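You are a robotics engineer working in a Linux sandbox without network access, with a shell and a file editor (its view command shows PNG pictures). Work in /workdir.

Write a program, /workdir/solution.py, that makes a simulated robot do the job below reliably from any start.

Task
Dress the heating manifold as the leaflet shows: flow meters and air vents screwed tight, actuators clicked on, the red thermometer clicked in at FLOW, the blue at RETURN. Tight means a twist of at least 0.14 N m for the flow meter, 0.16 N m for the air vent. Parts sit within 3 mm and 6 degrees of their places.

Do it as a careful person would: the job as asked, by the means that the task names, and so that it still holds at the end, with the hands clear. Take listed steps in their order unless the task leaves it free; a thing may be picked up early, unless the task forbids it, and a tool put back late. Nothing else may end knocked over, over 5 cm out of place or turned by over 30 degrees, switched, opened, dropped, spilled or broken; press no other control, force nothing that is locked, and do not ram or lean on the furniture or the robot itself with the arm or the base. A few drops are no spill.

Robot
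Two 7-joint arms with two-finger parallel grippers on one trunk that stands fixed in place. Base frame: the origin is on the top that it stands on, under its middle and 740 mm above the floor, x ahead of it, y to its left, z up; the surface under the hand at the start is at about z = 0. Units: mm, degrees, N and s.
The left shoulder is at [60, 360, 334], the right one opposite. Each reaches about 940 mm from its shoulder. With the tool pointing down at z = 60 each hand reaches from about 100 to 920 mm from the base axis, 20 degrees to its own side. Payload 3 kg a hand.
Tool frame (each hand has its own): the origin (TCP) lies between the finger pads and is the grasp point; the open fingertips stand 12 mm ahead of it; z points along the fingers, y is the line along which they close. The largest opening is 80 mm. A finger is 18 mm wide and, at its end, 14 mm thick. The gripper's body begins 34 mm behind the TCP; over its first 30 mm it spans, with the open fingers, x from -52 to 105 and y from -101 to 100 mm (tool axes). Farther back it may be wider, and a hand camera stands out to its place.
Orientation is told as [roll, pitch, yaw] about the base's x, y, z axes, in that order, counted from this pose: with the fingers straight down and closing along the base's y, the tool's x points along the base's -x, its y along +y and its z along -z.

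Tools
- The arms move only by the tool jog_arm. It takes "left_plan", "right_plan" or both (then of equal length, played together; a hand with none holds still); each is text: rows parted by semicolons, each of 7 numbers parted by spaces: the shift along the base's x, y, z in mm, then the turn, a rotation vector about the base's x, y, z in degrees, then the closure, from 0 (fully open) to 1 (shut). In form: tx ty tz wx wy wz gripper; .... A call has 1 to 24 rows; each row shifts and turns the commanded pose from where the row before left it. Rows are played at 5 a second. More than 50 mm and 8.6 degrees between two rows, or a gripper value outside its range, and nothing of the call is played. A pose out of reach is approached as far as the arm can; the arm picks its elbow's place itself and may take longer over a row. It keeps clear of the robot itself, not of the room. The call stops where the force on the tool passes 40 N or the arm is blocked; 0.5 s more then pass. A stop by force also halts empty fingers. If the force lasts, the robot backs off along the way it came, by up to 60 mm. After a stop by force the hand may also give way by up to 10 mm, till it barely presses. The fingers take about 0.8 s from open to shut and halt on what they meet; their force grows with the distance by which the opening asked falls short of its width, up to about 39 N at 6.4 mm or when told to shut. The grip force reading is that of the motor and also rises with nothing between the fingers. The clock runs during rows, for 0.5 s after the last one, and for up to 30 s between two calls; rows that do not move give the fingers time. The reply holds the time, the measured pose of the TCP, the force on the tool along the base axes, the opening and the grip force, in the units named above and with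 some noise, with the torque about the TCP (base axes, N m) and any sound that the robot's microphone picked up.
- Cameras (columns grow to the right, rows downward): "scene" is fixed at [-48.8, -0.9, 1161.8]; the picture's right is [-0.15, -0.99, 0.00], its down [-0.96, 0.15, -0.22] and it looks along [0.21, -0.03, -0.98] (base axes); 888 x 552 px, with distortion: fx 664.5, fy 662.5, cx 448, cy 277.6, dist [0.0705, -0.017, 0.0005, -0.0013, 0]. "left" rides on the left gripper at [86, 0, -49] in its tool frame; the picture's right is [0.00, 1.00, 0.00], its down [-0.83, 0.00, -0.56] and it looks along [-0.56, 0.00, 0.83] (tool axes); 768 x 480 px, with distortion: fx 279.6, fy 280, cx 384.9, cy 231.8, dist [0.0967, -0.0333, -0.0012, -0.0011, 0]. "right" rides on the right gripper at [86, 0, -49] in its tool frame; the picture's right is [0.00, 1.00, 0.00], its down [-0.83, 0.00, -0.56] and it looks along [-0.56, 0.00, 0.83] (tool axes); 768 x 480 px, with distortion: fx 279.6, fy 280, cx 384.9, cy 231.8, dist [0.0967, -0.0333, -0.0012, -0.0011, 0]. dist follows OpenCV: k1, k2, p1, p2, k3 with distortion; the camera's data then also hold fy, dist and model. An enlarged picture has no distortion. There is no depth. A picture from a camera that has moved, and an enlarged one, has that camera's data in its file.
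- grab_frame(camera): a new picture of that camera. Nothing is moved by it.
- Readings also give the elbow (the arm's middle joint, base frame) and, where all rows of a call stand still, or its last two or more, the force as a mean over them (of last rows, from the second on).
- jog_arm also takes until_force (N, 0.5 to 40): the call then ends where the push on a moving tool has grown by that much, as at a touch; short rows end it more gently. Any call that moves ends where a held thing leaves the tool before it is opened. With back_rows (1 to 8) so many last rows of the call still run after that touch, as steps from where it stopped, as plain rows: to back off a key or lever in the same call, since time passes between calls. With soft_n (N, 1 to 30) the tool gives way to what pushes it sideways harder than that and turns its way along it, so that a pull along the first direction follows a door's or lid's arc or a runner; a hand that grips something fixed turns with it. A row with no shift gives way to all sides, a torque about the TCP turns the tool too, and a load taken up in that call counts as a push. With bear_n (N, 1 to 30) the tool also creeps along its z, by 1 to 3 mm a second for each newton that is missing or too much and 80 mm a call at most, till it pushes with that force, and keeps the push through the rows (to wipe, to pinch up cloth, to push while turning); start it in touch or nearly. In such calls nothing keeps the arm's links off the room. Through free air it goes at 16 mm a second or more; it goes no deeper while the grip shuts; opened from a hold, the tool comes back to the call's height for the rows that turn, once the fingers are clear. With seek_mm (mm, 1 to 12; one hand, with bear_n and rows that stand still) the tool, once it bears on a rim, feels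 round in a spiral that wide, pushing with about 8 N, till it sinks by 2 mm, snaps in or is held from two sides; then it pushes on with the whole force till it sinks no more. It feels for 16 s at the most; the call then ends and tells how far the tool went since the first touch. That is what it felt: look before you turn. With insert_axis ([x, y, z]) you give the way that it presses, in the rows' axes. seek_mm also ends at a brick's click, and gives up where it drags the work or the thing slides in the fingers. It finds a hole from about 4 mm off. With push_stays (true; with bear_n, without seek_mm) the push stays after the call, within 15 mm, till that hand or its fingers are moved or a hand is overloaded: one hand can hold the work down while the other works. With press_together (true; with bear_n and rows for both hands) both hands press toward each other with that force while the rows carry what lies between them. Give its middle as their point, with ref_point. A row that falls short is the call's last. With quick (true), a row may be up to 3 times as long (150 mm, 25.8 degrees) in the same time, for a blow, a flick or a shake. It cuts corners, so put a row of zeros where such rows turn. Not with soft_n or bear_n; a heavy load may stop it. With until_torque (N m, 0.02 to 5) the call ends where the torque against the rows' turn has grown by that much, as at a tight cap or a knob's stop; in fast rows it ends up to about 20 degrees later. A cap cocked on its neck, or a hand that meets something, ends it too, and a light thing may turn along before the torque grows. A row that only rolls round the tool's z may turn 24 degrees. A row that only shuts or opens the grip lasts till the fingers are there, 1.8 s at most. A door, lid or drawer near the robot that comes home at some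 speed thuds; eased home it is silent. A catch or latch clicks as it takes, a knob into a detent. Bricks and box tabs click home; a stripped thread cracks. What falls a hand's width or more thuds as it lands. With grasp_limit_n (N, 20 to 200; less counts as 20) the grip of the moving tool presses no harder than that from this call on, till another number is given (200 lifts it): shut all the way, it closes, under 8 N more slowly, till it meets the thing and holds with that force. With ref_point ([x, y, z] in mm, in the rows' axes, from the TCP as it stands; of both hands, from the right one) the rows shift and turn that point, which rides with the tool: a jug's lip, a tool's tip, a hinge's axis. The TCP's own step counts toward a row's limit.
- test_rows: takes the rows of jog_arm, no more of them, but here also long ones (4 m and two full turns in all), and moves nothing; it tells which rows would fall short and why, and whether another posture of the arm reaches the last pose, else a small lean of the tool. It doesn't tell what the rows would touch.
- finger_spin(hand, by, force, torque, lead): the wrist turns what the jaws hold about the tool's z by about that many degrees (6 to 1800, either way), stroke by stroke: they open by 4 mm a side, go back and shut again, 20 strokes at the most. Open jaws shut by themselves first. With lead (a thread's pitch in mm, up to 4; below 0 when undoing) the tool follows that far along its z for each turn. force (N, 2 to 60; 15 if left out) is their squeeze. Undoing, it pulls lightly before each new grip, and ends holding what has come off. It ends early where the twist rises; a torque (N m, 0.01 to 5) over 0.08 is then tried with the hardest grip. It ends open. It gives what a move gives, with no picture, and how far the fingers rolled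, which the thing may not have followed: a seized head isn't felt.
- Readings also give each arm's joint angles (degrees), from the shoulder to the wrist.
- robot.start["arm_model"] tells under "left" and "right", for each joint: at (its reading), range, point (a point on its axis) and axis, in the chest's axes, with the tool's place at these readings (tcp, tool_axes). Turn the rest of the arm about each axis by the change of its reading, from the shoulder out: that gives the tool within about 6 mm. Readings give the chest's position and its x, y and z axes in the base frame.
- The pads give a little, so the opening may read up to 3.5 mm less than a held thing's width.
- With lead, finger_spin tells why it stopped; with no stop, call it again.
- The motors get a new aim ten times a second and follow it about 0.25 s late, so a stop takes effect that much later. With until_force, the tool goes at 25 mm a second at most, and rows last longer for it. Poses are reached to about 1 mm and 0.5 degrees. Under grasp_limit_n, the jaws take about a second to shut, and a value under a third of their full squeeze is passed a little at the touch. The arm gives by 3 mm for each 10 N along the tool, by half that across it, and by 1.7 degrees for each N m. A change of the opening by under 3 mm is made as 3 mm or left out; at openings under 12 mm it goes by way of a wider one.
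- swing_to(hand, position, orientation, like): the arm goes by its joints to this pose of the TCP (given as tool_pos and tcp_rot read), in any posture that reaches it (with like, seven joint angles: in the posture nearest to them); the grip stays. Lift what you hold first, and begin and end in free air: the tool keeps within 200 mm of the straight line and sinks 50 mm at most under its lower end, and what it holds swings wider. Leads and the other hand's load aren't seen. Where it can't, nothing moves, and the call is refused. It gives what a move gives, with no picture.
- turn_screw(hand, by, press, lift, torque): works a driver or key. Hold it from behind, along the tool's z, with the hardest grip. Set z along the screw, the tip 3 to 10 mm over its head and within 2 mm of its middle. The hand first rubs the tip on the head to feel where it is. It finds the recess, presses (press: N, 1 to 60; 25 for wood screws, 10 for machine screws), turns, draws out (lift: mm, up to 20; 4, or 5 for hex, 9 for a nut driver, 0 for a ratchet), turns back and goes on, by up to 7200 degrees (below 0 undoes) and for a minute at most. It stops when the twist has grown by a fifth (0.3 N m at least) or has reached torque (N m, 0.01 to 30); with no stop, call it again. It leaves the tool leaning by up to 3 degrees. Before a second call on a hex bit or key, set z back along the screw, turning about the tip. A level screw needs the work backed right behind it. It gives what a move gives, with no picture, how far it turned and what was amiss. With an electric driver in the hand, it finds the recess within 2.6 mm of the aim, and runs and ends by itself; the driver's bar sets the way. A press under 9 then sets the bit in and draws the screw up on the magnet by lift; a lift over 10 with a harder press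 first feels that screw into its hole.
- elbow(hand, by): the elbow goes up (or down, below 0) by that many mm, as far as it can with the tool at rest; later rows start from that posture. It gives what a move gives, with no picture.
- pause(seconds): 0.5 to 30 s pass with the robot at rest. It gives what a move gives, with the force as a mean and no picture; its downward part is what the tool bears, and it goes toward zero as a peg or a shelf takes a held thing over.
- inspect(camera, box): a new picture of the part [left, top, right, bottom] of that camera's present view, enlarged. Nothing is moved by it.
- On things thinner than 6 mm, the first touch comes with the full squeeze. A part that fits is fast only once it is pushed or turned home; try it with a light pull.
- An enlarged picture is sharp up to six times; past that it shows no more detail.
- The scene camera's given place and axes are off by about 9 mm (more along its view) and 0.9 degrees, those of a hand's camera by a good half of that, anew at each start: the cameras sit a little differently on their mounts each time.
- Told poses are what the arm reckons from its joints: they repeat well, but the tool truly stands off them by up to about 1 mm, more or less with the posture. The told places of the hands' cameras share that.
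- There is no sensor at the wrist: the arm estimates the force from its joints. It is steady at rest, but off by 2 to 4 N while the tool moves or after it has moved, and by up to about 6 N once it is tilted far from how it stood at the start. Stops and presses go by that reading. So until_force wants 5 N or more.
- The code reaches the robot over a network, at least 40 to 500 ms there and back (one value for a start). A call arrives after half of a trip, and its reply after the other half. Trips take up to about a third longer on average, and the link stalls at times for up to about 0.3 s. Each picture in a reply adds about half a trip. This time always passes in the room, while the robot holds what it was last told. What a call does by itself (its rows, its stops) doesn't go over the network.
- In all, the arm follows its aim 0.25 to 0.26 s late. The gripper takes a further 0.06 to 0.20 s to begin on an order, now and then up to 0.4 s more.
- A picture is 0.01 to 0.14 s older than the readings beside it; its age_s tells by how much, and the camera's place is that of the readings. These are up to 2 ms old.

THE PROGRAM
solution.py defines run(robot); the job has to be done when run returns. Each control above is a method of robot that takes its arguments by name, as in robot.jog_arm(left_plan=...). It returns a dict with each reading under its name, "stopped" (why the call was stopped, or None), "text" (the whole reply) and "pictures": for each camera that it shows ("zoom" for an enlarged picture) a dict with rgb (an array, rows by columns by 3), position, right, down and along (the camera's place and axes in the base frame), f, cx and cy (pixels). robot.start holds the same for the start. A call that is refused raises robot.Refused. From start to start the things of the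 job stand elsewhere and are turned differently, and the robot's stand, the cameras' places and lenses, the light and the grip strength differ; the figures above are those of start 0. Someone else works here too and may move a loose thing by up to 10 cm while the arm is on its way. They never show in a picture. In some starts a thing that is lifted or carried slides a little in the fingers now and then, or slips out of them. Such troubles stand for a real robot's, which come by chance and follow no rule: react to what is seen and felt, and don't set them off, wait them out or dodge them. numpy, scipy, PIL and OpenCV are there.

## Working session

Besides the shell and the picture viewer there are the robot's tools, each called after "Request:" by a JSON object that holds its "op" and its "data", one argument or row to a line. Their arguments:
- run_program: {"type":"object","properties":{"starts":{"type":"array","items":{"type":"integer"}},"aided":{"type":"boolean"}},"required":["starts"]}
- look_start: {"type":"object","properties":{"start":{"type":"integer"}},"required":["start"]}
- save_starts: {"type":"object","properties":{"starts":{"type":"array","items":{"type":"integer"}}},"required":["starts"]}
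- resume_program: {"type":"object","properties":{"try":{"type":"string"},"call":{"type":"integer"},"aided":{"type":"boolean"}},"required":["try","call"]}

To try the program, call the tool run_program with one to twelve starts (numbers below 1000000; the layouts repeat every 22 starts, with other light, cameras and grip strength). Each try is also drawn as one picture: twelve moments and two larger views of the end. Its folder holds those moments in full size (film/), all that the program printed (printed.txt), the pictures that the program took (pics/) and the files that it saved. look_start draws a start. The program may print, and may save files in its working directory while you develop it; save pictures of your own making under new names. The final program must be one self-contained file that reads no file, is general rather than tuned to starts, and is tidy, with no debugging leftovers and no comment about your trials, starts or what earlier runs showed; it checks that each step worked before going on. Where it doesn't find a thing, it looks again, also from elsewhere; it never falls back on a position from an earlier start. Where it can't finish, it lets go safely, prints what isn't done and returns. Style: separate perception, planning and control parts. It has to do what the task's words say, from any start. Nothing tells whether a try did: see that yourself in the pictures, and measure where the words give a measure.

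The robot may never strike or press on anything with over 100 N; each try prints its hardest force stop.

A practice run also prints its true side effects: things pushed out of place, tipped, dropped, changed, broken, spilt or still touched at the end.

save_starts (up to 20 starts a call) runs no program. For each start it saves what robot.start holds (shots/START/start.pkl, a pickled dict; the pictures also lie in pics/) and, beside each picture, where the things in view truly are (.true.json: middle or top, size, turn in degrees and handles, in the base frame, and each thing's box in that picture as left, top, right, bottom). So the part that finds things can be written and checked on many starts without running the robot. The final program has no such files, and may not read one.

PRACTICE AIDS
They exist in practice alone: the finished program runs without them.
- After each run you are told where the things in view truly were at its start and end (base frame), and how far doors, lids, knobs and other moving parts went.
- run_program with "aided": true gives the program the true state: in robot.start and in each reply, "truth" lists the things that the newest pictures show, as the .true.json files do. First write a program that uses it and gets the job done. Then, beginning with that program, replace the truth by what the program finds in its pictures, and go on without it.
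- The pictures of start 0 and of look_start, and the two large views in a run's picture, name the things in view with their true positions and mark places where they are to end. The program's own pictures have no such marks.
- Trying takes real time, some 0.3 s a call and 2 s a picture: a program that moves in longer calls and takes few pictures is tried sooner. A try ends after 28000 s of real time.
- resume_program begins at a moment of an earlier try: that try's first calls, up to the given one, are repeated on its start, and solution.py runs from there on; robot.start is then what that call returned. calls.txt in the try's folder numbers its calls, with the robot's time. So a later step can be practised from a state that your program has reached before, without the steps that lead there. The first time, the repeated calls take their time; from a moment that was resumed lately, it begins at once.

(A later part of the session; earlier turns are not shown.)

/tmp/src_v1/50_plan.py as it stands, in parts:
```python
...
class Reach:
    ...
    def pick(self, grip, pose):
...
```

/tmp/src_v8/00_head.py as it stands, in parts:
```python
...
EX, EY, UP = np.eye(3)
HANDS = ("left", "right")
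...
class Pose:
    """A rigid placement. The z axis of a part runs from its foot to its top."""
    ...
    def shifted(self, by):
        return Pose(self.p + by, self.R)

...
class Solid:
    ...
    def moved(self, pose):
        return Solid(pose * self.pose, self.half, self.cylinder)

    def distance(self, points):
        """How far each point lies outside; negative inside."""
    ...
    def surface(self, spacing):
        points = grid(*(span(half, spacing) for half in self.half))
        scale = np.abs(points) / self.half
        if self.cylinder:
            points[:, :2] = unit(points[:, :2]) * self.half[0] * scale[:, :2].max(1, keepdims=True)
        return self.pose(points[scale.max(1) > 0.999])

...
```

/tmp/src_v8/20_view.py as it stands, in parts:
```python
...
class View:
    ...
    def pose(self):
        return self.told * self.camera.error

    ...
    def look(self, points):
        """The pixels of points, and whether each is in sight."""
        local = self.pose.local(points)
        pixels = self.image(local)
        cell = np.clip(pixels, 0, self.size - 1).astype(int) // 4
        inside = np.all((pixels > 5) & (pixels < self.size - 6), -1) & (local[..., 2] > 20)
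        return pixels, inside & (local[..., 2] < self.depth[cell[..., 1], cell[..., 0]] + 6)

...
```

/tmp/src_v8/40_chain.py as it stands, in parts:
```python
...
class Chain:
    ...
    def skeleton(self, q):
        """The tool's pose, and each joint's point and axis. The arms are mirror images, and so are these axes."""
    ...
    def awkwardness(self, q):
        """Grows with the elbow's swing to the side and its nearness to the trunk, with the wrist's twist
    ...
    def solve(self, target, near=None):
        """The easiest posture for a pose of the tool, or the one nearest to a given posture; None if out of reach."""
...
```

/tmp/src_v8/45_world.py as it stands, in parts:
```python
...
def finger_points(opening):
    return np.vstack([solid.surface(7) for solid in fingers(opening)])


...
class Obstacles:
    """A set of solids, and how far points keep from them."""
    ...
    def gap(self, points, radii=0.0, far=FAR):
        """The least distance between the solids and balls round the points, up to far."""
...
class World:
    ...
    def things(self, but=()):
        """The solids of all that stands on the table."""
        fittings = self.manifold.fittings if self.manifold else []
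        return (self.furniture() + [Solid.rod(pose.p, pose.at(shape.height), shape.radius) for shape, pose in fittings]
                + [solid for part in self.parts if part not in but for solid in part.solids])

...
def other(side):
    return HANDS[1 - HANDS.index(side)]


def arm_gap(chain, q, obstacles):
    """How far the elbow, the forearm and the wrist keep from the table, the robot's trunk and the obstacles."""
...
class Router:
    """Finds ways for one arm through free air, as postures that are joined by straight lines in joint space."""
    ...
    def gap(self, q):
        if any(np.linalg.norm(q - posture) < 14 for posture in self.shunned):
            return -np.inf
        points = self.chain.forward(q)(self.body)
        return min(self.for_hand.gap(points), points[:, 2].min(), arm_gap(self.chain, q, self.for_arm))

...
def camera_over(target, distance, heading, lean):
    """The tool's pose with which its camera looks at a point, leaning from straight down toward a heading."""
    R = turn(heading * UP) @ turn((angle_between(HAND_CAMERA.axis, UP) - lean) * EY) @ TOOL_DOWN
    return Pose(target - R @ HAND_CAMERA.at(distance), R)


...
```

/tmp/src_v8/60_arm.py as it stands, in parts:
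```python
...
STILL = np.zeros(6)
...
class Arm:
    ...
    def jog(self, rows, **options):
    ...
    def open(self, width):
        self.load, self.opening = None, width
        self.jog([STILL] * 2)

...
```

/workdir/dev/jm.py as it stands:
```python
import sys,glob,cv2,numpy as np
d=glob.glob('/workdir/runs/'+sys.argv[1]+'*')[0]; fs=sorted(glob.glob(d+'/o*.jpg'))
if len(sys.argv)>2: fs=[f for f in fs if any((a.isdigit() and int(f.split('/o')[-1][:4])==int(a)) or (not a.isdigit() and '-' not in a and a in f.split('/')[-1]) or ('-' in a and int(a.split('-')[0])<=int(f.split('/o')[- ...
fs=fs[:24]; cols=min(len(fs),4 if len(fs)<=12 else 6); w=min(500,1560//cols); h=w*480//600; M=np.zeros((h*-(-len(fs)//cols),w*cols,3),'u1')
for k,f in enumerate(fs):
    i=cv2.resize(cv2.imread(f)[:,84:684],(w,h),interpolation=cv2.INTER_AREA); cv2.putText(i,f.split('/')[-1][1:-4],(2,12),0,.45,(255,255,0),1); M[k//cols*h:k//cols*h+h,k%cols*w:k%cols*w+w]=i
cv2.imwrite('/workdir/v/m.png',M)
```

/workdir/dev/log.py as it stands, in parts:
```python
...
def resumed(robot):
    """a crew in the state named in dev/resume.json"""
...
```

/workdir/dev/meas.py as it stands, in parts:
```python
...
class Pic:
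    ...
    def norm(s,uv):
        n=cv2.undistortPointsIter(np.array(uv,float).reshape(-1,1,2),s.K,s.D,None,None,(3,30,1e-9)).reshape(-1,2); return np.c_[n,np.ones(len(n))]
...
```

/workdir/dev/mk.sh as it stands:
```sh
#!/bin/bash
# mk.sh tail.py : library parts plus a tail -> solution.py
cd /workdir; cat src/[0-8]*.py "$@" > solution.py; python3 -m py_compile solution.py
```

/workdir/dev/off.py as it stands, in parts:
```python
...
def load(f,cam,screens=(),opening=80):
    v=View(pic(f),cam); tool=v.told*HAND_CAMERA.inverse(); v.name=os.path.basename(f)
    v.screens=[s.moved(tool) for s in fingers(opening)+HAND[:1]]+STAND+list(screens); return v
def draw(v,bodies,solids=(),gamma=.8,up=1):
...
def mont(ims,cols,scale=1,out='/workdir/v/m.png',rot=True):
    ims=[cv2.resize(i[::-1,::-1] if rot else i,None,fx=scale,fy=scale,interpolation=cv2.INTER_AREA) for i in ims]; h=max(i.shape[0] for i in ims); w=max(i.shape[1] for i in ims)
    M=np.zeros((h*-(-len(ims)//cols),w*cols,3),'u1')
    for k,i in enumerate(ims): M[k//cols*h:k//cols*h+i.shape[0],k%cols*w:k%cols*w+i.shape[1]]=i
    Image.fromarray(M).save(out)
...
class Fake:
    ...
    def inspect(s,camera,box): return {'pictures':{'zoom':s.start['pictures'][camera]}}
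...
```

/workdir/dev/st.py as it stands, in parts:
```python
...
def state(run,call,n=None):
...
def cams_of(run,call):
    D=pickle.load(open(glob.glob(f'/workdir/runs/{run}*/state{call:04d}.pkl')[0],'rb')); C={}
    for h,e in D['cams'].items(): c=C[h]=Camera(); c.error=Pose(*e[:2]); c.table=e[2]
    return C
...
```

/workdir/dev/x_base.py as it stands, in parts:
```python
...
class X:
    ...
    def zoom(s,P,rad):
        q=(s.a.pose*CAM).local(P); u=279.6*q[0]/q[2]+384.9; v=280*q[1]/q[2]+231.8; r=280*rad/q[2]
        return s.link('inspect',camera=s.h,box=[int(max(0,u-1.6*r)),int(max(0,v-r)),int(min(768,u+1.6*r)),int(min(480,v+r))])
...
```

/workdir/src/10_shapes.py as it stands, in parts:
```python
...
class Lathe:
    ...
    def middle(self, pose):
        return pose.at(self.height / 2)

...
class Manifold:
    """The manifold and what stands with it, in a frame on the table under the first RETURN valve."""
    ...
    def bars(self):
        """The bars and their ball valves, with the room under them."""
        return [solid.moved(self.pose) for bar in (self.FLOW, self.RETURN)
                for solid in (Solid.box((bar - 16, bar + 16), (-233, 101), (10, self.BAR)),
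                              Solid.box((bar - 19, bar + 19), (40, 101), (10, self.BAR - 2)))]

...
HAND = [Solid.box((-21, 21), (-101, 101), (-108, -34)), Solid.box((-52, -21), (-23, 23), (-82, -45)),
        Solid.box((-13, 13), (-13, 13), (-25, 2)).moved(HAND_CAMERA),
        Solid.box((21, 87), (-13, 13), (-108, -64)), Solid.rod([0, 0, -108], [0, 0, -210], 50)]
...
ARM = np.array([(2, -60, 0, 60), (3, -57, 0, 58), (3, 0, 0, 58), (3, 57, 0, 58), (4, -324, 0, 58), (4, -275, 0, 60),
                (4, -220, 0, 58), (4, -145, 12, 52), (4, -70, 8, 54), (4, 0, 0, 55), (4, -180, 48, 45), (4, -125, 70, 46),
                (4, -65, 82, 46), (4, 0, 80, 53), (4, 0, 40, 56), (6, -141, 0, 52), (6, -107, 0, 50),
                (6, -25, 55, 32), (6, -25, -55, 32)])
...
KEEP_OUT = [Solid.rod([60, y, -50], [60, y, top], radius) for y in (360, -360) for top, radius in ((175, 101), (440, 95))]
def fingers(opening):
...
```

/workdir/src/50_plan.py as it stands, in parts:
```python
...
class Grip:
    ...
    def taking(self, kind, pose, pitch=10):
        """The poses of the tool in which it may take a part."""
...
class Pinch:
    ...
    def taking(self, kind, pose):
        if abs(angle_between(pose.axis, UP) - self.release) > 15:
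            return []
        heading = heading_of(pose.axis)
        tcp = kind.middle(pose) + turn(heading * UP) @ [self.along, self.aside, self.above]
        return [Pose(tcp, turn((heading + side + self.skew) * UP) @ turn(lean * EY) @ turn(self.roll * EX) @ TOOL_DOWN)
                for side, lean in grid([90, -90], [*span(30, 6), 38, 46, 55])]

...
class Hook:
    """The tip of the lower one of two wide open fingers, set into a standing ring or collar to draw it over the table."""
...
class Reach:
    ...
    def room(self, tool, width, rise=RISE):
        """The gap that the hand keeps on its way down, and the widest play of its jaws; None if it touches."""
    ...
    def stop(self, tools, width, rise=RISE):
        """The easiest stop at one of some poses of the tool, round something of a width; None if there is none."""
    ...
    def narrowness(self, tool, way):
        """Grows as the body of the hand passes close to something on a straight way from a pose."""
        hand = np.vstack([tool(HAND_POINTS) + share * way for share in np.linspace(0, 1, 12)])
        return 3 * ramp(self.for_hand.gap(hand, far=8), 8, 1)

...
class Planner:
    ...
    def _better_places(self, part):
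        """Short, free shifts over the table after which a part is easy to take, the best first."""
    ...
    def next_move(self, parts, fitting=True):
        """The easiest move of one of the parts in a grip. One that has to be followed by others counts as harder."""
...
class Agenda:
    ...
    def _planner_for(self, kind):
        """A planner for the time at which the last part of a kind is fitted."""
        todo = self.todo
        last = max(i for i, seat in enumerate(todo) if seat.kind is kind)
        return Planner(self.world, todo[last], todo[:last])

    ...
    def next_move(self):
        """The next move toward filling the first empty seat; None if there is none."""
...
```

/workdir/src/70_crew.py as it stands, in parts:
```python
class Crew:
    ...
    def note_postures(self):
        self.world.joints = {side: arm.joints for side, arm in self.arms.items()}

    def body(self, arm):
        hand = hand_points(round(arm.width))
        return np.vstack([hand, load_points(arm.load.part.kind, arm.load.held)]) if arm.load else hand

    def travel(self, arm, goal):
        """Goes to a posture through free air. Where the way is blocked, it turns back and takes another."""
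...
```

```bash
cd /workdir && dev/L 055_start92 92 111 250; dev/L 055_start93 678 792 170 | grep -v swing_to; python dev/jm.py 055_start93 678-790
```

```text
[92] RECOUNT gone [] new [] missing [] cpu 96
[92] MOVE adapter ring ^ left hook [ 181.6 -341.6    5.5] tilt 0 -> [ 211.9 -359.1    5.5] cost 3.8 3.0 cpu 105
[93]   jog_arm l  t=164 [ 298.9 -245.9  274.3] F [-1.7  0.5  0.9] w 80.0 q7 -55.8 T 0.01 
[94]   swing_to l  t=166 [ 227.  -349.   168.4] F [-0.9 -0.1  0.1] w 80.0 q7 -93.2 T 0.09 
[95] TROUBLE swing_to was refused: it found no way there; nothing moved
[95]   swing_to l  t=167 [ 214.9 -367.5  135.6] F [ 0.8 -0.3  1.2] w 80.0 q7 -104.7 T -0.17 
[96] TROUBLE swing_to was refused: it found no way there; nothing moved
[96] TROUBLE swing_to was refused: it found no way there; nothing moved
[96]   jog_arm l  t=169 [ 210.2 -374.1  118.8] F [-0.6  0.6 -1.2] w 80.0 q7 -106.8 T -0.08 
[97] TROUBLE swing_to was refused: it found no way there; nothing moved
[97] TROUBLE swing_to was refused: it found no way there; nothing moved
[97]   jog_arm l  t=170 [ 208.6 -375.6  108. ] F [ 0.6 -0.6  0.5] w 80.0 q7 -108.9 T -0.06 
[98] TROUBLE swing_to was refused: it found no way there; nothing moved
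[98]   jog_arm l  t=171 [ 205.4 -377.9   98.9] F [0.7 0.4 0.5] w 80.0 q7 -110.8 T 0.1 
[99]   jog_arm l  t=172 [ 205.3 -377.9   99. ] F [0.6 0.6 0.3] w 80.0 q7 -110.8 T 0.11 
[100]   locate_resting adapter ring d=[-0.6 -0.3  0. ] ang=0.0 s=0.74
[101]   jog_arm l  t=174 [ 206.1 -378.7   90.5] F [ 0.4 -1.1  2.2] w 80.0 q7 -111.1 T 0.01 
[102] * jog_arm l {'until_force': 8} t=176 [ 206.6 -378.9   52.2] F [ 0.  -3.5  0.1] w 80.0 q7 -112.7 T -0.48 stopped in row 2 (left hand): the force on the tool changed by as much as was asked
[102] TROUBLE the finger does not get into the adapter ring
[103]   jog_arm l  t=178 [ 205.9 -378.    98.2] F [-0.3 -0.6 -0.2] w 80.0 q7 -110.1 T -0.18 
[104] TROUBLE swing_to was refused: it found no way there; nothing moved
[104]   swing_to l  t=179 [ 224.3 -350.   153.8] F [-0.7  0.5  0. ] w 80.0 q7 -92.2 T -0.06 
[105]   swing_to l  t=180 [ 258.2 -302.8  218.1] F [-0.9 -1.1 -0.2] w 80.0 q7 -72.5 T -0.14 
[106]   swing_to l  t=182 [ 291.9 -251.6  274.5] F [-1.2 -2.  -1.5] w 80.0 q7 -57.0 T -0.06 
[107]   jog_arm l  t=182 [ 291.7 -251.8  274.5] F [-1.2 -1.8 -1.4] w 80.0 q7 -57.0 T -0.05 
[109]   swing_to l  t=183 [ 291.4 -252.1  274.6] F [-0.6  0.8 -1.8] w 80.0 q7 -56.3 T 0.0 
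[110]   jog_arm l  t=184 [ 291.6 -252.   274.5] F [-0.6  0.6 -1.8] w 80.0 q7 -56.3 T -0.01 
[111] RECOUNT gone [] new [] missing [] cpu 107
[111] MOVE adapter ring ^ right hook [ 181.1 -341.9    5.5] tilt 0 -> [ 211.4 -359.4    5.5] cost 5.0 4.1 cpu 116
[678]   locate_fitted locking collar d=[ 0.2 -0.2 -0.5] ang=0.1 s=0.66
[678] MOVE red thermometer ~ left pinch27.0 [454.9 -72.5  13. ] tilt 47 -> [480.  250.   13.6] cost 0.7 0.3 cpu 137
[679]   jog_arm l  t=1634 [ 375.4 -164.2  190.6] F [-1.1  0.  -1.1] w 77.5 q7 -59.3 T -0.05 
[681]   jog_arm l  t=1638 [455.1 -94.7 105.4] F [-1.3 -1.8  0.7] w 77.5 q7 -129.6 T 0.29 
[682]   locate_resting red thermometer d=[-0.5 -0.5 -0.1] ang=0.9 s=0.80
[683]   jog_arm l  t=1639 [454.9 -94.2  97.3] F [ 0.5 -1.1  0.5] w 77.5 q7 -130.4 T 0.14 
[684] * jog_arm l {'until_force': 14} t=1642 [455.  -94.2  39.9] F [0.6 0.4 0.3] w 77.5 q7 -129.8 T 0.31 
[685] * jog_arm l {'grasp_limit_n': 200} t=1644 [455.8 -96.1  44.1] F [-0.7 -1.8  6.4] w 14.8 q7 -129.9 T -0.11 
[686] * jog_arm l {'until_force': 22} t=1645 [454.7 -95.1  49.8] F [-1.  -2.   0.5] w 0.0 q7 -129.6 T 0.15 stopped in row 1 (left hand): the held thing left the tool
[686] TROUBLE the red thermometer slipped out of the fingers
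[687]   jog_arm l  t=1647 [454.5 -94.8  49.7] F [-1.2 -1.6 -0.7] w 78.5 q7 -129.6 T 0.12 
[688]   jog_arm l  t=1648 [454.5 -94.5 104.8] F [-0.1 -1.  -0.2] w 78.5 q7 -129.4 T 0.18 
[691]   jog_arm l  t=1653 [ 454.1 -102.5  176.4] F [-0.5 -0.8 -0.5] w 78.5 q7 -33.7 T 0.04 
[695]   jog_arm l  t=1658 [461.6 -95.6 176.3] F [-1.4 -0.7 -0.9] w 78.5 q7 32.7 T -0.03 
[696] RECOUNT gone [] new [('red thermometer', [456.0, -102.0, 12.0], 48)] missing [] cpu 138
[696] MOVE red thermometer ~ left pinch27.0 [ 455.7 -102.4   11.9] tilt 48 -> [480.  250.   13.6] cost 0.3 0.3 cpu 139
[697]   jog_arm l  t=1661 [461.6 -95.6 176.4] F [-1.2 -0.8 -1. ] w 78.5 q7 32.7 T -0.03 
[700]   jog_arm l  t=1667 [ 455.  -124.1  103.7] F [-0.1 -0.8 -0.1] w 78.5 q7 -129.3 T 0.18 
[701]   locate_resting red thermometer d=[-0.4  0.5  0.8] ang=1.7 s=0.81
[702]   jog_arm l  t=1669 [ 455.6 -123.2   97.8] F [-0.3 -0.4  0.2] w 78.5 q7 -129.8 T 0.34 
[703] * jog_arm l {'until_force': 14} t=1672 [ 455.3 -123.4   40.1] F [ 0.1 -1.7  0.7] w 78.5 q7 -129.2 T 0.39 
[704] * jog_arm l {'grasp_limit_n': 200} t=1674 [ 457.5 -125.8   49.4] F [-1.8 -0.6  0. ] w 0.0 q7 -129.2 T 0.04 stopped in row 2 (left hand): the held thing left the too
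[704] TROUBLE the fingers did not close on the red thermometer
[705]   jog_arm l  t=1676 [ 457.4 -125.7   49.2] F [-1.8 -0.7 -0.7] w 77.7 q7 -129.2 T 0.03 
[706]   jog_arm l  t=1677 [ 457.7 -125.3  103.6] F [ 0.1 -2.4 -0.4] w 77.7 q7 -129.0 T 0.06 
[709]   jog_arm l  t=1682 [ 456.9 -132.8  176.1] F [-1. -1.  0.] w 77.7 q7 -33.8 T 0.01 
[713]   jog_arm l  t=1686 [ 464.7 -126.4  177. ] F [-0.6 -1.1 -0.9] w 77.7 q7 33.8 T -0.14 
[714] RECOUNT gone [] new [('red thermometer', [456.0, -136.0, 11.0], 47)] missing [] cpu 140
[714] MOVE red thermometer ~ left pinch27.0 [ 456.4 -136.2   11.4] tilt 47 -> [480.  250.   13.6] cost 0.4 0.3 cpu 141
[715]   jog_arm l  t=1690 [ 464.7 -126.4  176.9] F [-0.3 -1.2 -0.8] w 77.7 q7 33.8 T -0.13 
[718]   jog_arm l  t=1696 [ 457.3 -158.3  103.5] F [ 0.3 -1.   1.7] w 77.7 q7 -125.4 T 0.45 
[719]   locate_resting red thermometer d=[-0.3  0.6  1. ] ang=0.4 s=0.84
[720]   jog_arm l  t=1698 [ 456.7 -157.7   96.1] F [-0.4 -0.3 -0.5] w 77.7 q7 -125.4 T 0.0 
[721] * jog_arm l {'until_force': 14} t=1701 [ 456.4 -157.4   39.7] F [-0.2 -0.2  2. ] w 77.7 q7 -124.9 T 0.13 
[722] * jog_arm l {'grasp_limit_n': 200} t=1703 [ 457.1 -159.5   44.4] F [-1.4 -2.   6.9] w 14.7 q7 -125.0 T 0.01 
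[723] * jog_arm l {'until_force': 22} t=1704 [ 456.8 -157.3   55.5] F [-0.6 -1.9 -1.1] w 0.0 q7 -124.8 T -0.25 stopped in row 1 (left hand): the held thing left the tool
[723] TROUBLE the red thermometer slipped out of the fingers
[724]   jog_arm l  t=1706 [ 456.9 -157.4   55.4] F [-0.6 -2.  -1. ] w 78.0 q7 -124.8 T -0.26 
[725]   jog_arm l  t=1707 [ 457.1 -157.8  103.4] F [-0.9 -1.2 -1.5] w 78.0 q7 -124.6 T -0.08 
[728]   jog_arm l  t=1712 [ 455.6 -164.6  176. ] F [-0.3 -0.8 -1.4] w 78.0 q7 -34.3 T 0.07 
[732]   jog_arm l  t=1716 [ 463.8 -158.2  176.7] F [-0.9 -0.3 -2.2] w 78.0 q7 34.5 T 0.11 
[733] RECOUNT gone [] new [('red thermometer', [457.0, -161.0, 11.0], 48)] missing [] cpu 143
[733] MOVE red thermometer ~ left pinch27.0 [ 457.  -161.3   11.3] tilt 48 -> [480.  250.   13.6] cost 0.5 0.3 cpu 143
[734]   jog_arm l  t=1720 [ 463.8 -158.2  176.7] F [-1.1 -0.4 -2.4] w 78.0 q7 34.5 T 0.09 
[737]   jog_arm l  t=1726 [ 458.3 -183.5  103.4] F [ 0.3 -0.4  1. ] w 78.0 q7 -122.8 T 0.21 
[738]   locate_resting red thermometer d=[-0.4  0.2  1.1] ang=1.2 s=0.84
[739]   jog_arm l  t=1728 [ 457.7 -182.2   97. ] F [-0.3 -0.3  0.3] w 78.0 q7 -123.5 T 0.23 
[740] * jog_arm l {'until_force': 14} t=1731 [ 458.3 -182.3   40. ] F [-0.6 -1.  -0.5] w 78.0 q7 -123.1 T 0.18 
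[741] * jog_arm l {'grasp_limit_n': 200} t=1733 [ 458.8 -184.3   44.9] F [ 0.6 -2.3  5.9] w 14.5 q7 -123.1 T 0.12 
[742] * jog_arm l {'until_force': 22} t=1734 [ 457.9 -182.6   53.4] F [-0.1 -0.9 -1.7] w 0.0 q7 -122.9 T 0.21 stopped in row 1 (left hand): the held thing left the tool
[742] TROUBLE the red thermometer slipped out of the fingers
[743]   jog_arm l  t=1736 [ 457.9 -182.5   53. ] F [-0.7 -0.7 -1.5] w 77.5 q7 -122.9 T 0.23 
[744]   jog_arm l  t=1737 [ 457.6 -182.4  103.6] F [-1.  -0.9 -2.3] w 77.5 q7 -122.6 T 0.11 
[747]   jog_arm l  t=1742 [ 457.  -189.9  176.4] F [ 0.1 -0.7 -0.5] w 77.5 q7 -35.4 T -0.02 
[751]   jog_arm l  t=1746 [ 464.7 -183.7  176.5] F [-1.9  0.  -0.5] w 77.5 q7 35.4 T 0.07 
[752] RECOUNT gone [] new [('red thermometer', [458.0, -188.0, 12.0], 48)] missing [] cpu 145
[752] MOVE red thermometer ~ left pinch27.0 [ 458.1 -188.1   11.7] tilt 48 -> [480.  250.   13.6] cost 0.6 0.3 cpu 145
[753]   jog_arm l  t=1749 [ 464.7 -183.7  176.5] F [-1.7 -0.2 -0.4] w 77.5 q7 35.4 T 0.08 
[756]   jog_arm l  t=1756 [ 459.2 -210.1  103.7] F [-1.1 -0.7  0.5] w 77.5 q7 -121.2 T 0.12 
[757]   locate_resting red thermometer d=[-0.6  0.4  0.9] ang=1.7 s=0.91
[758]   jog_arm l  t=1757 [ 459.6 -209.2   97.3] F [-0.8 -0.4  1. ] w 77.5 q7 -121.6 T 0.25 
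[759] * jog_arm l {'until_force': 14} t=1760 [ 459.6 -209.3   39.9] F [-1.  -0.5  1.1] w 77.5 q7 -121.2 T 0.25 
[760] * jog_arm l {'grasp_limit_n': 200} t=1762 [ 460.4 -210.9   45. ] F [-1.  -3.1  6. ] w 14.4 q7 -121.3 T 0.03 
[761] * jog_arm l {'until_force': 22} t=1763 [ 459.7 -209.7   49.5] F [-0.3  0.   0.5] w 0.0 q7 -121.1 T 0.2 stopped in row 1 (left hand): the held thing left the tool
[761] TROUBLE the red thermometer slipped out of the fingers
[762]   jog_arm l  t=1765 [ 459.6 -209.6   49.5] F [-0.7 -0.2 -0.3] w 78.2 q7 -121.1 T 0.21 
[763]   jog_arm l  t=1766 [ 460.3 -209.7  103.6] F [ 0.8 -0.7 -0.4] w 78.2 q7 -120.8 T 0.08 
[766]   jog_arm l  t=1771 [ 458.4 -217.1  176.7] F [-1.9 -0.8 -0.1] w 78.2 q7 -36.2 T 0.09 
[770]   jog_arm l  t=1776 [ 466.6 -210.9  176.6] F [-0.5 -1.2 -1.1] w 78.2 q7 36.6 T 0.03 
[771] RECOUNT gone [] new [('red thermometer', [461.0, -228.0, 11.0], 47)] missing [] cpu 147
[771] MOVE red thermometer ~ left pinch24.5 [ 460.7 -227.8   11.2] tilt 47 -> [480.  250.   13.6] cost 0.6 0.3 cpu 147
[772]   jog_arm l  t=1779 [ 466.6 -210.9  176.6] F [-0.6 -1.1 -0.9] w 78.2 q7 36.6 T 0.03 
[775]   jog_arm l  t=1785 [ 462.5 -250.1  100.6] F [-0.5  0.5  0.2] w 78.2 q7 -112.8 T 0.24 
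[776]   locate_resting red thermometer d=[-0.5  0.3  1.4] ang=1.2 s=0.94
[777]   jog_arm l  t=1787 [ 461.7 -249.4   94.2] F [-0.2 -1.1  0.2] w 78.2 q7 -112.7 T 0.25 
[778] * jog_arm l {'until_force': 14} t=1790 [ 462.  -249.4   37. ] F [-1.7 -1.   1.4] w 78.2 q7 -111.8 T 0.32 
[779] * jog_arm l {'grasp_limit_n': 200} t=1792 [ 463.1 -252.1   44.8] F [-0.8 -2.7  9.6] w 14.2 q7 -111.9 T 0.1 
[780] * jog_arm l {'until_force': 22} t=1795 [ 462.  -249.    93.2] F [-1.3  0.  -2.5] w 13.0 q7 -112.1 T 0.04 
[785]   jog_arm l  t=1802 [501.9 250.3 102.7] F [ 0.8 -1.8 -0.5] w 13.0 q7 -62.9 T 0.15 
[786]   jog_arm l  t=1804 [502.1 250.3  63.2] F [-0.7 -1.2  0.5] w 13.0 q7 -60.1 T 0.39 
[787] * jog_arm l {'until_force': 12} t=1805 [504.5 249.4  46.1] F [-0.8 -2.1 -0.1] w 12.9 q7 -58.6 T 0.05 stopped in row 2 (left hand): the force on the tool changed by 
[788]   jog_arm l  t=1807 [504.5 249.4  46.1] F [-0.7 -2.  -0.1] w 77.5 q7 -58.6 T 0.05 
[789]   jog_arm l  t=1808 [504.5 250.  103.2] F [ 0.4 -0.5 -2.2] w 77.5 q7 -62.4 T 0.17 
[790]   locate_resting red thermometer d=[-4.7 -6.6  0.1] ang=6.9 s=0.08
[790]   locate_resting red thermometer d=[-0. -0.  0.] ang=0.0 s=0.85
[790] MOVE red thermometer at FLOW left h25 t60 s0 r0 [497.6 252.3  20. ] tilt 90 -> [374.5  54.1  84.1] cost 0.2 0.3 cpu 149
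[791]   jog_arm l  t=1811 [504.5 249.9 103. ] F [ 0.4 -0.6 -2. ] w 53.6 q7 -62.4 T 0.17 
```

View /workdir/v/m.png

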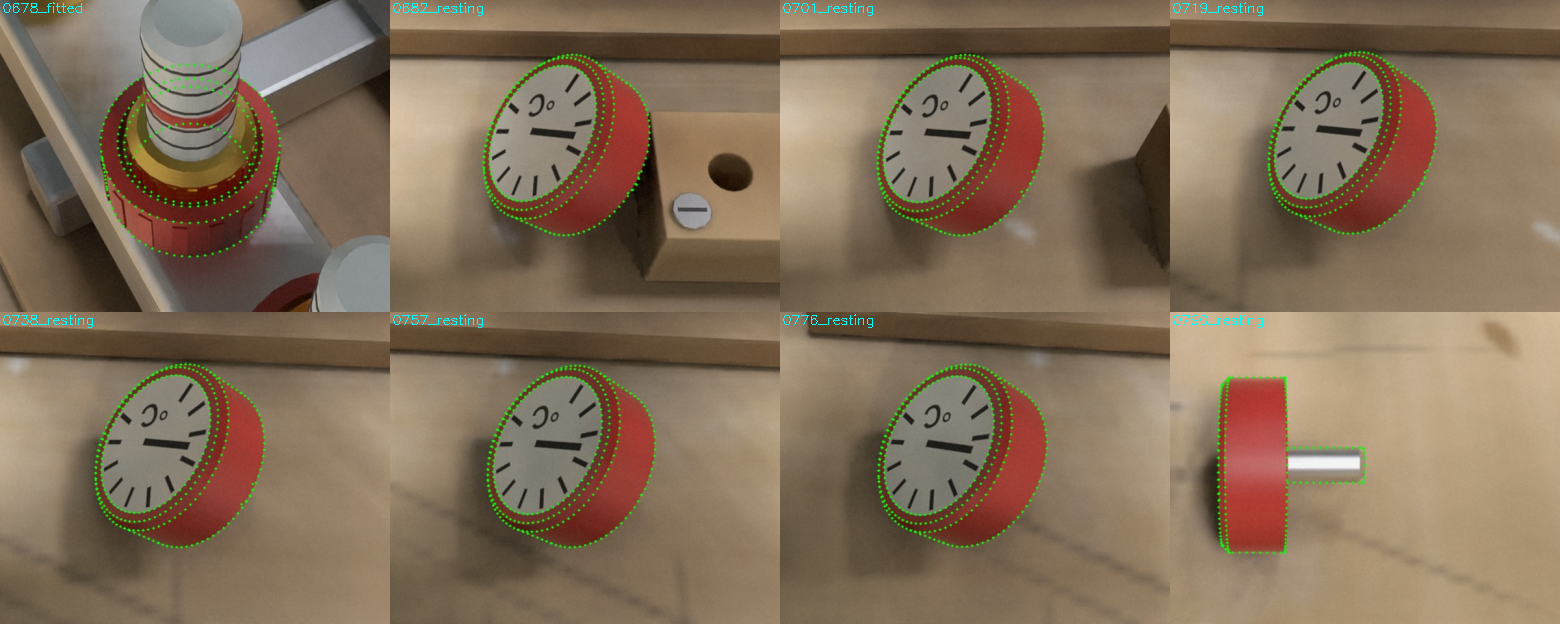

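```bash
cd /workdir && for f in runs/0[3-5]*/log.txt; do grep -A22 "MOVE.*thermometer ~.*pinch2" $f | awk -v f=$f '/MOVE/{if(s)print s; s=""; if($0~/thermometer ~.*pinch/){s=f" "$1" "$6" "$7" "$8" "$9" "$10" "$11" "$12;n=0}} s&&/until_force.: 14|grasp_limit|until_force.: 22/{match($0,/t=[0-9]+ \[[^]]*\] F \[[^]]*\] w [0-9.]+/); t=substr($0,RSTART,RLENGTH); sub(/t=[0-9]+ /,"",t); s=s" | "t} s&&/TROUBLE the/{s=s" XX"} END{if(s)print s}'; done | sed 's/runs.//; s/.log.txt//; s/  */ /g' | cut -c1-260; grep -n "inch" dev/t_x*.py | head -20
```

```text
035_start27 [742] left pinch27 [455. -72.9 12.9] tilt 47 | [454.6 -94.1 39.7] F [ 0.4 -4. 2.5] w 77.7 | [455.7 -96. 44.4] F [-0.1 -3.2 7.8] w 15.0
037_start49 [736] right pinch27 [455.5 -72.1 13.2] tilt 49 | [454.6 -95.3 38.9] F [ 2.1 -0.5 -0.5] w 77.8 | [456. -95. 43.] F [ 2.4 -2. 8. ] w 16.0
037_start57 [69] right pinch27 [460.2 12.2 13.1] tilt 47 | [455.4 34.3 40.4] F [-1.5 -0.4 1. ] w 78.0 | [458.2 36.2 48.4] F [-1.1 -0.6 16.4] w 0.0 XX
037_start57 [705] right pinch24.5 [447.4 36.7 11.9] tilt 47 | [437.7 56.9 38.2] F [-1.9 1.6 2.8] w 78.0 | [438.9 58.4 42.4] F [-2.6 2.8 8.9] w 15.0
051_start64 [51] right pinch27.0 [462.9 14.9 12.7] tilt 47 | [462.8 36.9 39.7] F [-0.3 0.3 0.6] w 80.0 | [463.6 37.7 42.8] F [-0.7 1.1 5.8] w 16.5 | [462.9 36.3 104.5] F [0. 0.3 0.2] w 13.7
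051_start64 [709] right pinch24.5 [179.5 -13. 12.6] tilt 47 | [170.1 -33. 37.1] F [0.5 1.7 2.9] w 77.5 | [169.5 -33.5 39.1] F [ 0.4 0. 11. ] w 18.9 | [170.3 -33.4 101.9] F [ 1.6 1.7 -0.7] w 14.0
052_start79 [69] right pinch27.0 [461.8 13.1 13.5] tilt 47 | [456.4 34.4 40. ] F [0. 0.1 0.2] w 78.2 | [457. 35.8 43.1] F [1.2 1.4 6.4] w 15.4 | [457.1 35.1 56.2] F [ 0.3 1.4 -1.4] w 0.0 XX
055_start101 [71] right pinch27.0 [460.2 12.5 13. ] tilt | [454.6 34.9 40.1] F [-3.1 1. -1. ] w 78.2 | [455.5 36.4 43.4] F [-3.9 2.1 5. ] w 15.5 | [454.8 34.5 104.9] F [-3.3 -1.3 -2.9] w 13.5
055_start93 [678] left pinch27.0 [454.9 -72.5 13. ] tilt | [455. -94.2 39.9] F [0.6 0.4 0.3] w 77.5 | [455.8 -96.1 44.1] F [-0.7 -1.8 6.4] w 14.8 | [454.7 -95.1 49.8] F [-1. -2. 0.5] w 0.0 XX
055_start93 [696] left pinch27.0 [ 455.7 -102.4 11.9] tilt | [ 455.3 -123.4 40.1] F [ 0.1 -1.7 0.7] w 78.5 | [ 457.5 -125.8 49.4] F [-1.8 -0.6 0. ] w 0.0 XX
055_start93 [714] left pinch27.0 [ 456.4 -136.2 11.4] tilt | [ 456.4 -157.4 39.7] F [-0.2 -0.2 2. ] w 77.7 | [ 457.1 -159.5 44.4] F [-1.4 -2. 6.9] w 14.7 | [ 456.8 -157.3 55.5] F [-0.6 -1.9 -1.1] w 0.0 XX
055_start93 [733] left pinch27.0 [ 457. -161.3 11.3] tilt | [ 458.3 -182.3 40. ] F [-0.6 -1. -0.5] w 78.0 | [ 458.8 -184.3 44.9] F [ 0.6 -2.3 5.9] w 14.5 | [ 457.9 -182.6 53.4] F [-0.1 -0.9 -1.7] w 0.0 XX
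055_start93 [752] left pinch27.0 [ 458.1 -188.1 11.7] tilt | [ 459.6 -209.3 39.9] F [-1. -0.5 1.1] w 77.5 | [ 460.4 -210.9 45. ] F [-1. -3.1 6. ] w 14.4 | [ 459.7 -209.7 49.5] F [-0.3 0. 0.5] w 0.0 XX
055_start93 [771] left pinch24.5 [ 460.7 -227.8 11.2] tilt | [ 462. -249.4 37. ] F [-1.7 -1. 1.4] w 78.2 | [ 463.1 -252.1 44.8] F [-0.8 -2.7 9.6] w 14.2 | [ 462. -249. 93.2] F [-1.3 0. -2.5] w 13.0
```

```bash
cd /workdir && export OMP_NUM_THREADS=1 OPENBLAS_NUM_THREADS=1; cat > /tmp/a.py <<'E'
exec(open('/workdir/dev/st.py').read())
np.set_printoptions(precision=1)
w,A=state('055_start92',75)
part=min(w.parts,key=lambda p:np.linalg.norm(p.middle[:2]-[181,-341]))
P=A._planner_for(part.kind); O=Obstacles(w.things([part])); K=Obstacles(KEEP_OUT)
G=P._better_places(part); print([g[:2].round().tolist() for g in G])
hook=Hook(); sets=[(side,pick) for side in HANDS for tool in hook.taking(part.kind,part.pose) if (pick:=P.now(side,part).stop([tool],78))]
for side,p in sorted(sets,key=lambda e:e[1].cost):
    T=p.tool; ch=w.chains[side]; q=ch.solve(T); R=P.now(side,part); s=''
    for g in G:
        for share in (.5,1):
            t=T.shifted(share*g); s+='.' if R.stop([t],78) else 'r' if not R.room(t,78) else 'a'
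        s+=' '
    print(side,round(p.cost,1),round(R.narrowness(T,65*UP),1),T.p.round(),T.axis,'arm',round(arm_gap(ch,q,O)),s)
w,A=state('055_start93',678); mv=A.next_move(); T=mv.pick.tool; print(mv.grip,T.p,T.R,T(finger_points(14))[:,2].min())
E
python /tmp/a.py; cat dev/t_x2.py | head -60
```

```text
[[-0.0, -90.0], [52.0, -30.0], [45.0, -78.0], [78.0, -45.0], [30.0, -18.0], [-0.0, -60.0], [18.0, -30.0], [30.0, -52.0], [0.0, 90.0]]
left 2.8 2.7 [ 195. -297.   24.] [-0.5  0.2 -0.9] arm 28 rr rr rr rr rr rr rr rr rr 
left 3.1 1.5 [ 193. -299.   34.] [-0.4  0.4 -0.8] arm 25 rr ar rr rr .r rr .r rr rr 
left 3.2 0.6 [ 201. -383.   24.] [-0.4 -0.3 -0.9] arm 16 rr rr rr rr .r rr rr rr rr 
left 3.3 1.3 [ 198. -302.   34.] [-0.4  0.4 -0.8] arm 23 rr rr rr rr rr rr rr rr rr 
left 3.5 2.5 [ 195. -385.   24.] [-0.5 -0.2 -0.9] arm 16 ra rr ra rr rr rr rr rr rr 
left 3.6 2.1 [ 198. -381.   34.] [-0.4 -0.4 -0.8] arm 14 rr rr rr rr rr rr rr rr rr 
left 3.7 2.9 [ 214. -373.   24.] [-0.3 -0.5 -0.8] arm 23 rr .r .r .r r. rr .. .r rr 
left 3.7 2.1 [ 196. -377.   42.] [-0.4 -0.6 -0.7] arm 21 rr rr rr rr .r rr rr rr rr 
right 4.8 2.9 [ 193. -297.   27.] [-0.3  0.2 -0.9] arm 49 ra rr rr rr .r rr .r .r rr 
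Pinch(width=14, length=70, release=48.4, along=22, above=np.float64(27.0), aside=np.float64(0.0), skew=np.float64(0.0), roll=np.float64(0.0), risk=0.8) [455.1 -94.5  40. ] [[ 1.  0.  0.]
 [ 0. -1.  0.]
 [ 0.  0. -1.]] 27.961172329695863
def run(robot):
    r=robot.start; print({k:v for k,v in r.items() if k.startswith('right') or k=='text'})
```

```bash
cd /workdir && cat > dev/t_look.py <<'E'
def run(robot):
    c,seats=resumed(robot); R=json.load(open('/workdir/dev/resume.json')); a=c.arms[R['eye']]; l=c.arms[other(R['eye'])]; w=c.world
    np.set_printoptions(precision=3); print(l.pose.p,l.pose.R,l.joints); tgt=np.array(R['target'],float); done=[]
    for h in range(0,360,20):
      for d,lean in ((330,70),(420,70),(330,55),(420,55),(520,65)):
        tool=camera_over(tgt,d,h,lean); c.note_postures(); Ro=Router(w,a.side,c.body(a)); q=Ro.chain.solve(tool)
        if q is None or Ro.gap(q)<15 or Ro.chain.awkwardness(q)>1.5 or any(abs(h-x)<35 for x in done): continue
        try: c.travel(a,q)
        except Trouble as t: print(t); continue
        a.jog([STILL]); robot.inspect(camera=a.side,box=[234,130,534,330]); done.append(h); print(h,d,lean); break
E
echo '{"start":92,"state":"055_start92/state0092.pkl","call":102,"eye":"right","target":[240,-340,90]}' > dev/resume.json; dev/mk.sh dev/log.py dev/t_look.py
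```

```text
(no output)
```

Request:
{"op": "resume_program", "data": {
  "try": "runs/055_start92",
  "call": 102
}}

```text
start 92: the program ran to its end; ended at 617 s after 915 calls; force stops 0; side effects: none; picture: runs/056_start92/film.png
truly, at the start (base frame, mm): adapter ring middle [231.0, -421.0, 6.0], turned -19.0 degrees; locking collar middle [336.0, 186.0, 8.0], turned 21.0 degrees; adapter ring middle [463.0, -316.0, 6.0], turned -49.0 degrees; locking collar middle [307.0, 307.0, 8.0], turned -20.0 degrees; adapter ring middle [567.0, -500.0, 6.0], turned -11.0 degrees; flow meter middle [361.0, 110.0, 28.0], turned -102.0 degrees; valve actuator middle [325.0, -392.0, 21.0], turned 142.0 degrees; valve actuator middle [290.0, -547.0, 21.0], turned 30.0 degrees; flow meter middle [498.0, 76.0, 28.0], turned -121.0 degrees; valve actuator middle [418.0, -389.0, 21.0], turned -150.0 degrees; flow meter middle [262.0, 145.0, 11.0], turned -121.0 degrees; valve actuator middle [431.0, -516.0, 21.0], turned -72.0 degrees; air vent middle [477.0, -208.0, 27.0], turned -98.0 degrees; red thermometer middle [465.0, -93.0, 22.0], turned -90.0 degrees; air vent middle [465.0, -260.0, 27.0], turned -90.0 degrees; blue thermometer middle [465.0, -17.0, 22.0], turned -90.0 degrees
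truly, at the end (base frame, mm): locking collar middle [161.0, 6.0, 8.0], turned 3.0 degrees; adapter ring middle [479.0, 250.0, 6.0], turned -49.0 degrees; locking collar middle [336.0, 186.0, 8.0], turned 21.0 degrees; adapter ring middle [463.0, -316.0, 6.0], turned -49.0 degrees; locking collar middle [307.0, 307.0, 8.0], turned -20.0 degrees; adapter ring middle [567.0, -500.0, 6.0], turned -11.0 degrees; locking collar middle [165.0, -123.0, 8.0], turned -40.0 degrees; adapter ring middle [181.0, -340.0, 6.0], turned -76.0 degrees; flow meter middle [361.0, 110.0, 28.0], turned -102.0 degrees; valve actuator middle [325.0, -392.0, 21.0], turned 142.0 degrees; flow meter middle [135.0, 120.0, 11.0], turned -8.0 degrees; valve actuator middle [290.0, -547.0, 21.0], turned 30.0 degrees; flow meter middle [498.0, 76.0, 28.0], turned -121.0 degrees; valve actuator middle [418.0, -389.0, 21.0], turned -150.0 degrees; valve actuator middle [431.0, -516.0, 21.0], turned -72.0 degrees; air vent middle [477.0, -208.0, 27.0], turned -98.0 degrees
[ 206.  -379.2   53.5] [[ 0.82   0.471 -0.324]
 [ 0.291 -0.831 -0.474]
 [-0.492  0.295 -0.819]] [  57.5   54.7   24.    90.1   28.7   19.2 -112.7]
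the right arm finds no free way
the right arm finds no free way
the right arm finds no free way
the right arm finds no free way
the right arm finds no free way
80 420 55
120 330 70
160 330 70
200 330 70
the right arm finds no free way
240 520 65
```

```bash
cd /workdir && cat > dev/look.py <<'E'
# look.py STATE_RUN CALL RUN N side q...
exec(open('/workdir/dev/st.py').read())
w,A=state(sys.argv[1],int(sys.argv[2])); C=cams_of(sys.argv[1],int(sys.argv[2])); side=sys.argv[5]
q=np.array(sys.argv[6:],float); T,points,axes=w.chains[side].skeleton(q); print(T.p)
joint, axes, radii = ARM[:, 0], np.vstack([axes, T.R[:, 1]]), ARM[:, 3]
balls = points[joint] + ARM[:, 1:2] * axes[joint] + ARM[:, 2:3] * axes[joint + 1]
things=w.things(); d=np.array([s.distance(balls)-radii for s in things]); print(d.min(0).round(),d.argmin(0)); print(balls.round()[9:])
for s in HAND+fingers(80)[::4]:
    P=T(s.surface(2)); d=np.array([t.distance(P) for t in things]); i,j=np.unravel_index(d.argmin(),d.shape); print(round(d.min(),1),i,things[i].pose.p,P[j])
fs=sorted(glob.glob(f'/workdir/runs/{sys.argv[3]}*/pics/*zoom.png'),key=lambda f:int(os.path.basename(f).split('_')[0]))[-int(sys.argv[4]):]
ims=[]
for f in fs:
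    v=load(f,C[other(side)]); v.screens=[]; ims.append(draw(v,[],[]))
mont(ims,2)
E
python dev/look.py 055_start92 92 056 4 left 57.5   54.7   24.    90.1   28.7   19.2 -112.7
```

```text
[ 205.39 -379.4    53.6 ]
[106. 178. 125.  71. 138. 137. 145. 154. 112.  81. 153. 101.  57.  18.  47. 122.  96.  91.  53.] [ 6  2  2  2  2  2  2 10 10 10 10 10 10 10 10 34 34 34 34]
[[ 207. -224.  216.]
 [ 190. -133.  378.]
 [ 174. -182.  349.]
 [ 163. -229.  311.]
 [ 161. -271.  261.]
 [ 184. -247.  239.]
 [ 284. -265.  251.]
 [ 273. -281.  223.]
 [ 272. -366.  172.]
 [ 220. -274.  140.]]
42.6 9 [  60. -360.   10.] [ 162.02 -303.44   68.46]
42.7 10 [  60. -360.  235.] [ 166.52 -353.98  109.29]
7.6 13 [ 284.82 -131.89   38.25] [ 298.54 -306.44   67.23]
8.8 13 [ 284.82 -131.89   38.25] [ 296.06 -306.57   70.8 ]
39.7 34 [ 284.84 -280.89   71.7 ] [ 267.34 -297.3   113.48]
76.8 53 [ 323.68 -394.87   20.5 ] [ 236.45 -425.71   59.96]
12.1 48 [ 181.62 -341.58    5.5 ] [ 183.06 -336.69   23.15]
```

View /workdir/v/m.png

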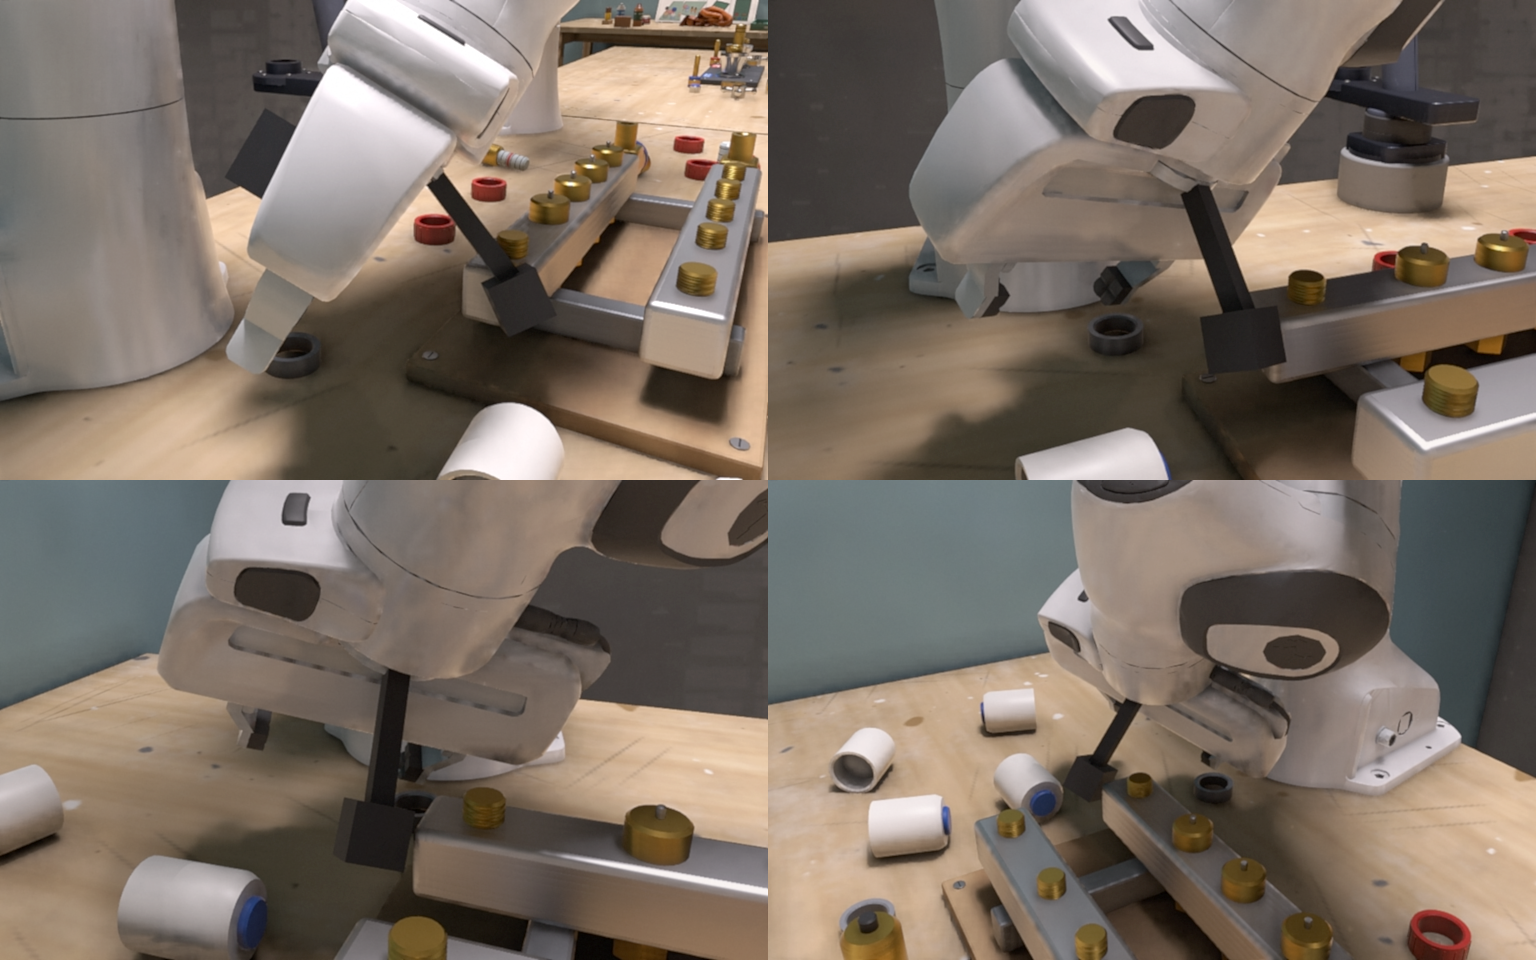

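```bash
cd /workdir && cat > /tmp/a.py <<'E'
exec(open('/workdir/dev/st.py').read())
w,A=state('055_start92',92); C=cams_of('055_start92',92)
D=pickle.load(open('/workdir/runs/055_start92/state0092.pkl','rb')); M=Manifold(Pose(*D['cams']['right'][3:]))
T=Pose([206,-379.2,53.5],[[ 0.82,0.471,-0.324],[0.291,-0.831,-0.474],[-0.492,0.295,-0.819]])
fs=sorted(glob.glob(f'/workdir/runs/056*/pics/*zoom.png'),key=lambda f:int(os.path.basename(f).split('_')[0]))[-4:]
ims=[]
for f in fs:
    v=load(f,C['right']); v.screens=[]; im=draw(v,M.fittings,[M.bars[0],M.bars[2],HAND[2].moved(T)],up=2); u=v.look(np.array([[290,-305,65.]]))[0][0]*2
    x,y=np.clip(u-[380,240],0,[1536-760,960-480]).astype(int); ims.append(im[y:y+480,x:x+760])
mont(ims,2)
E
python /tmp/a.py
```

```text
(no output)
```

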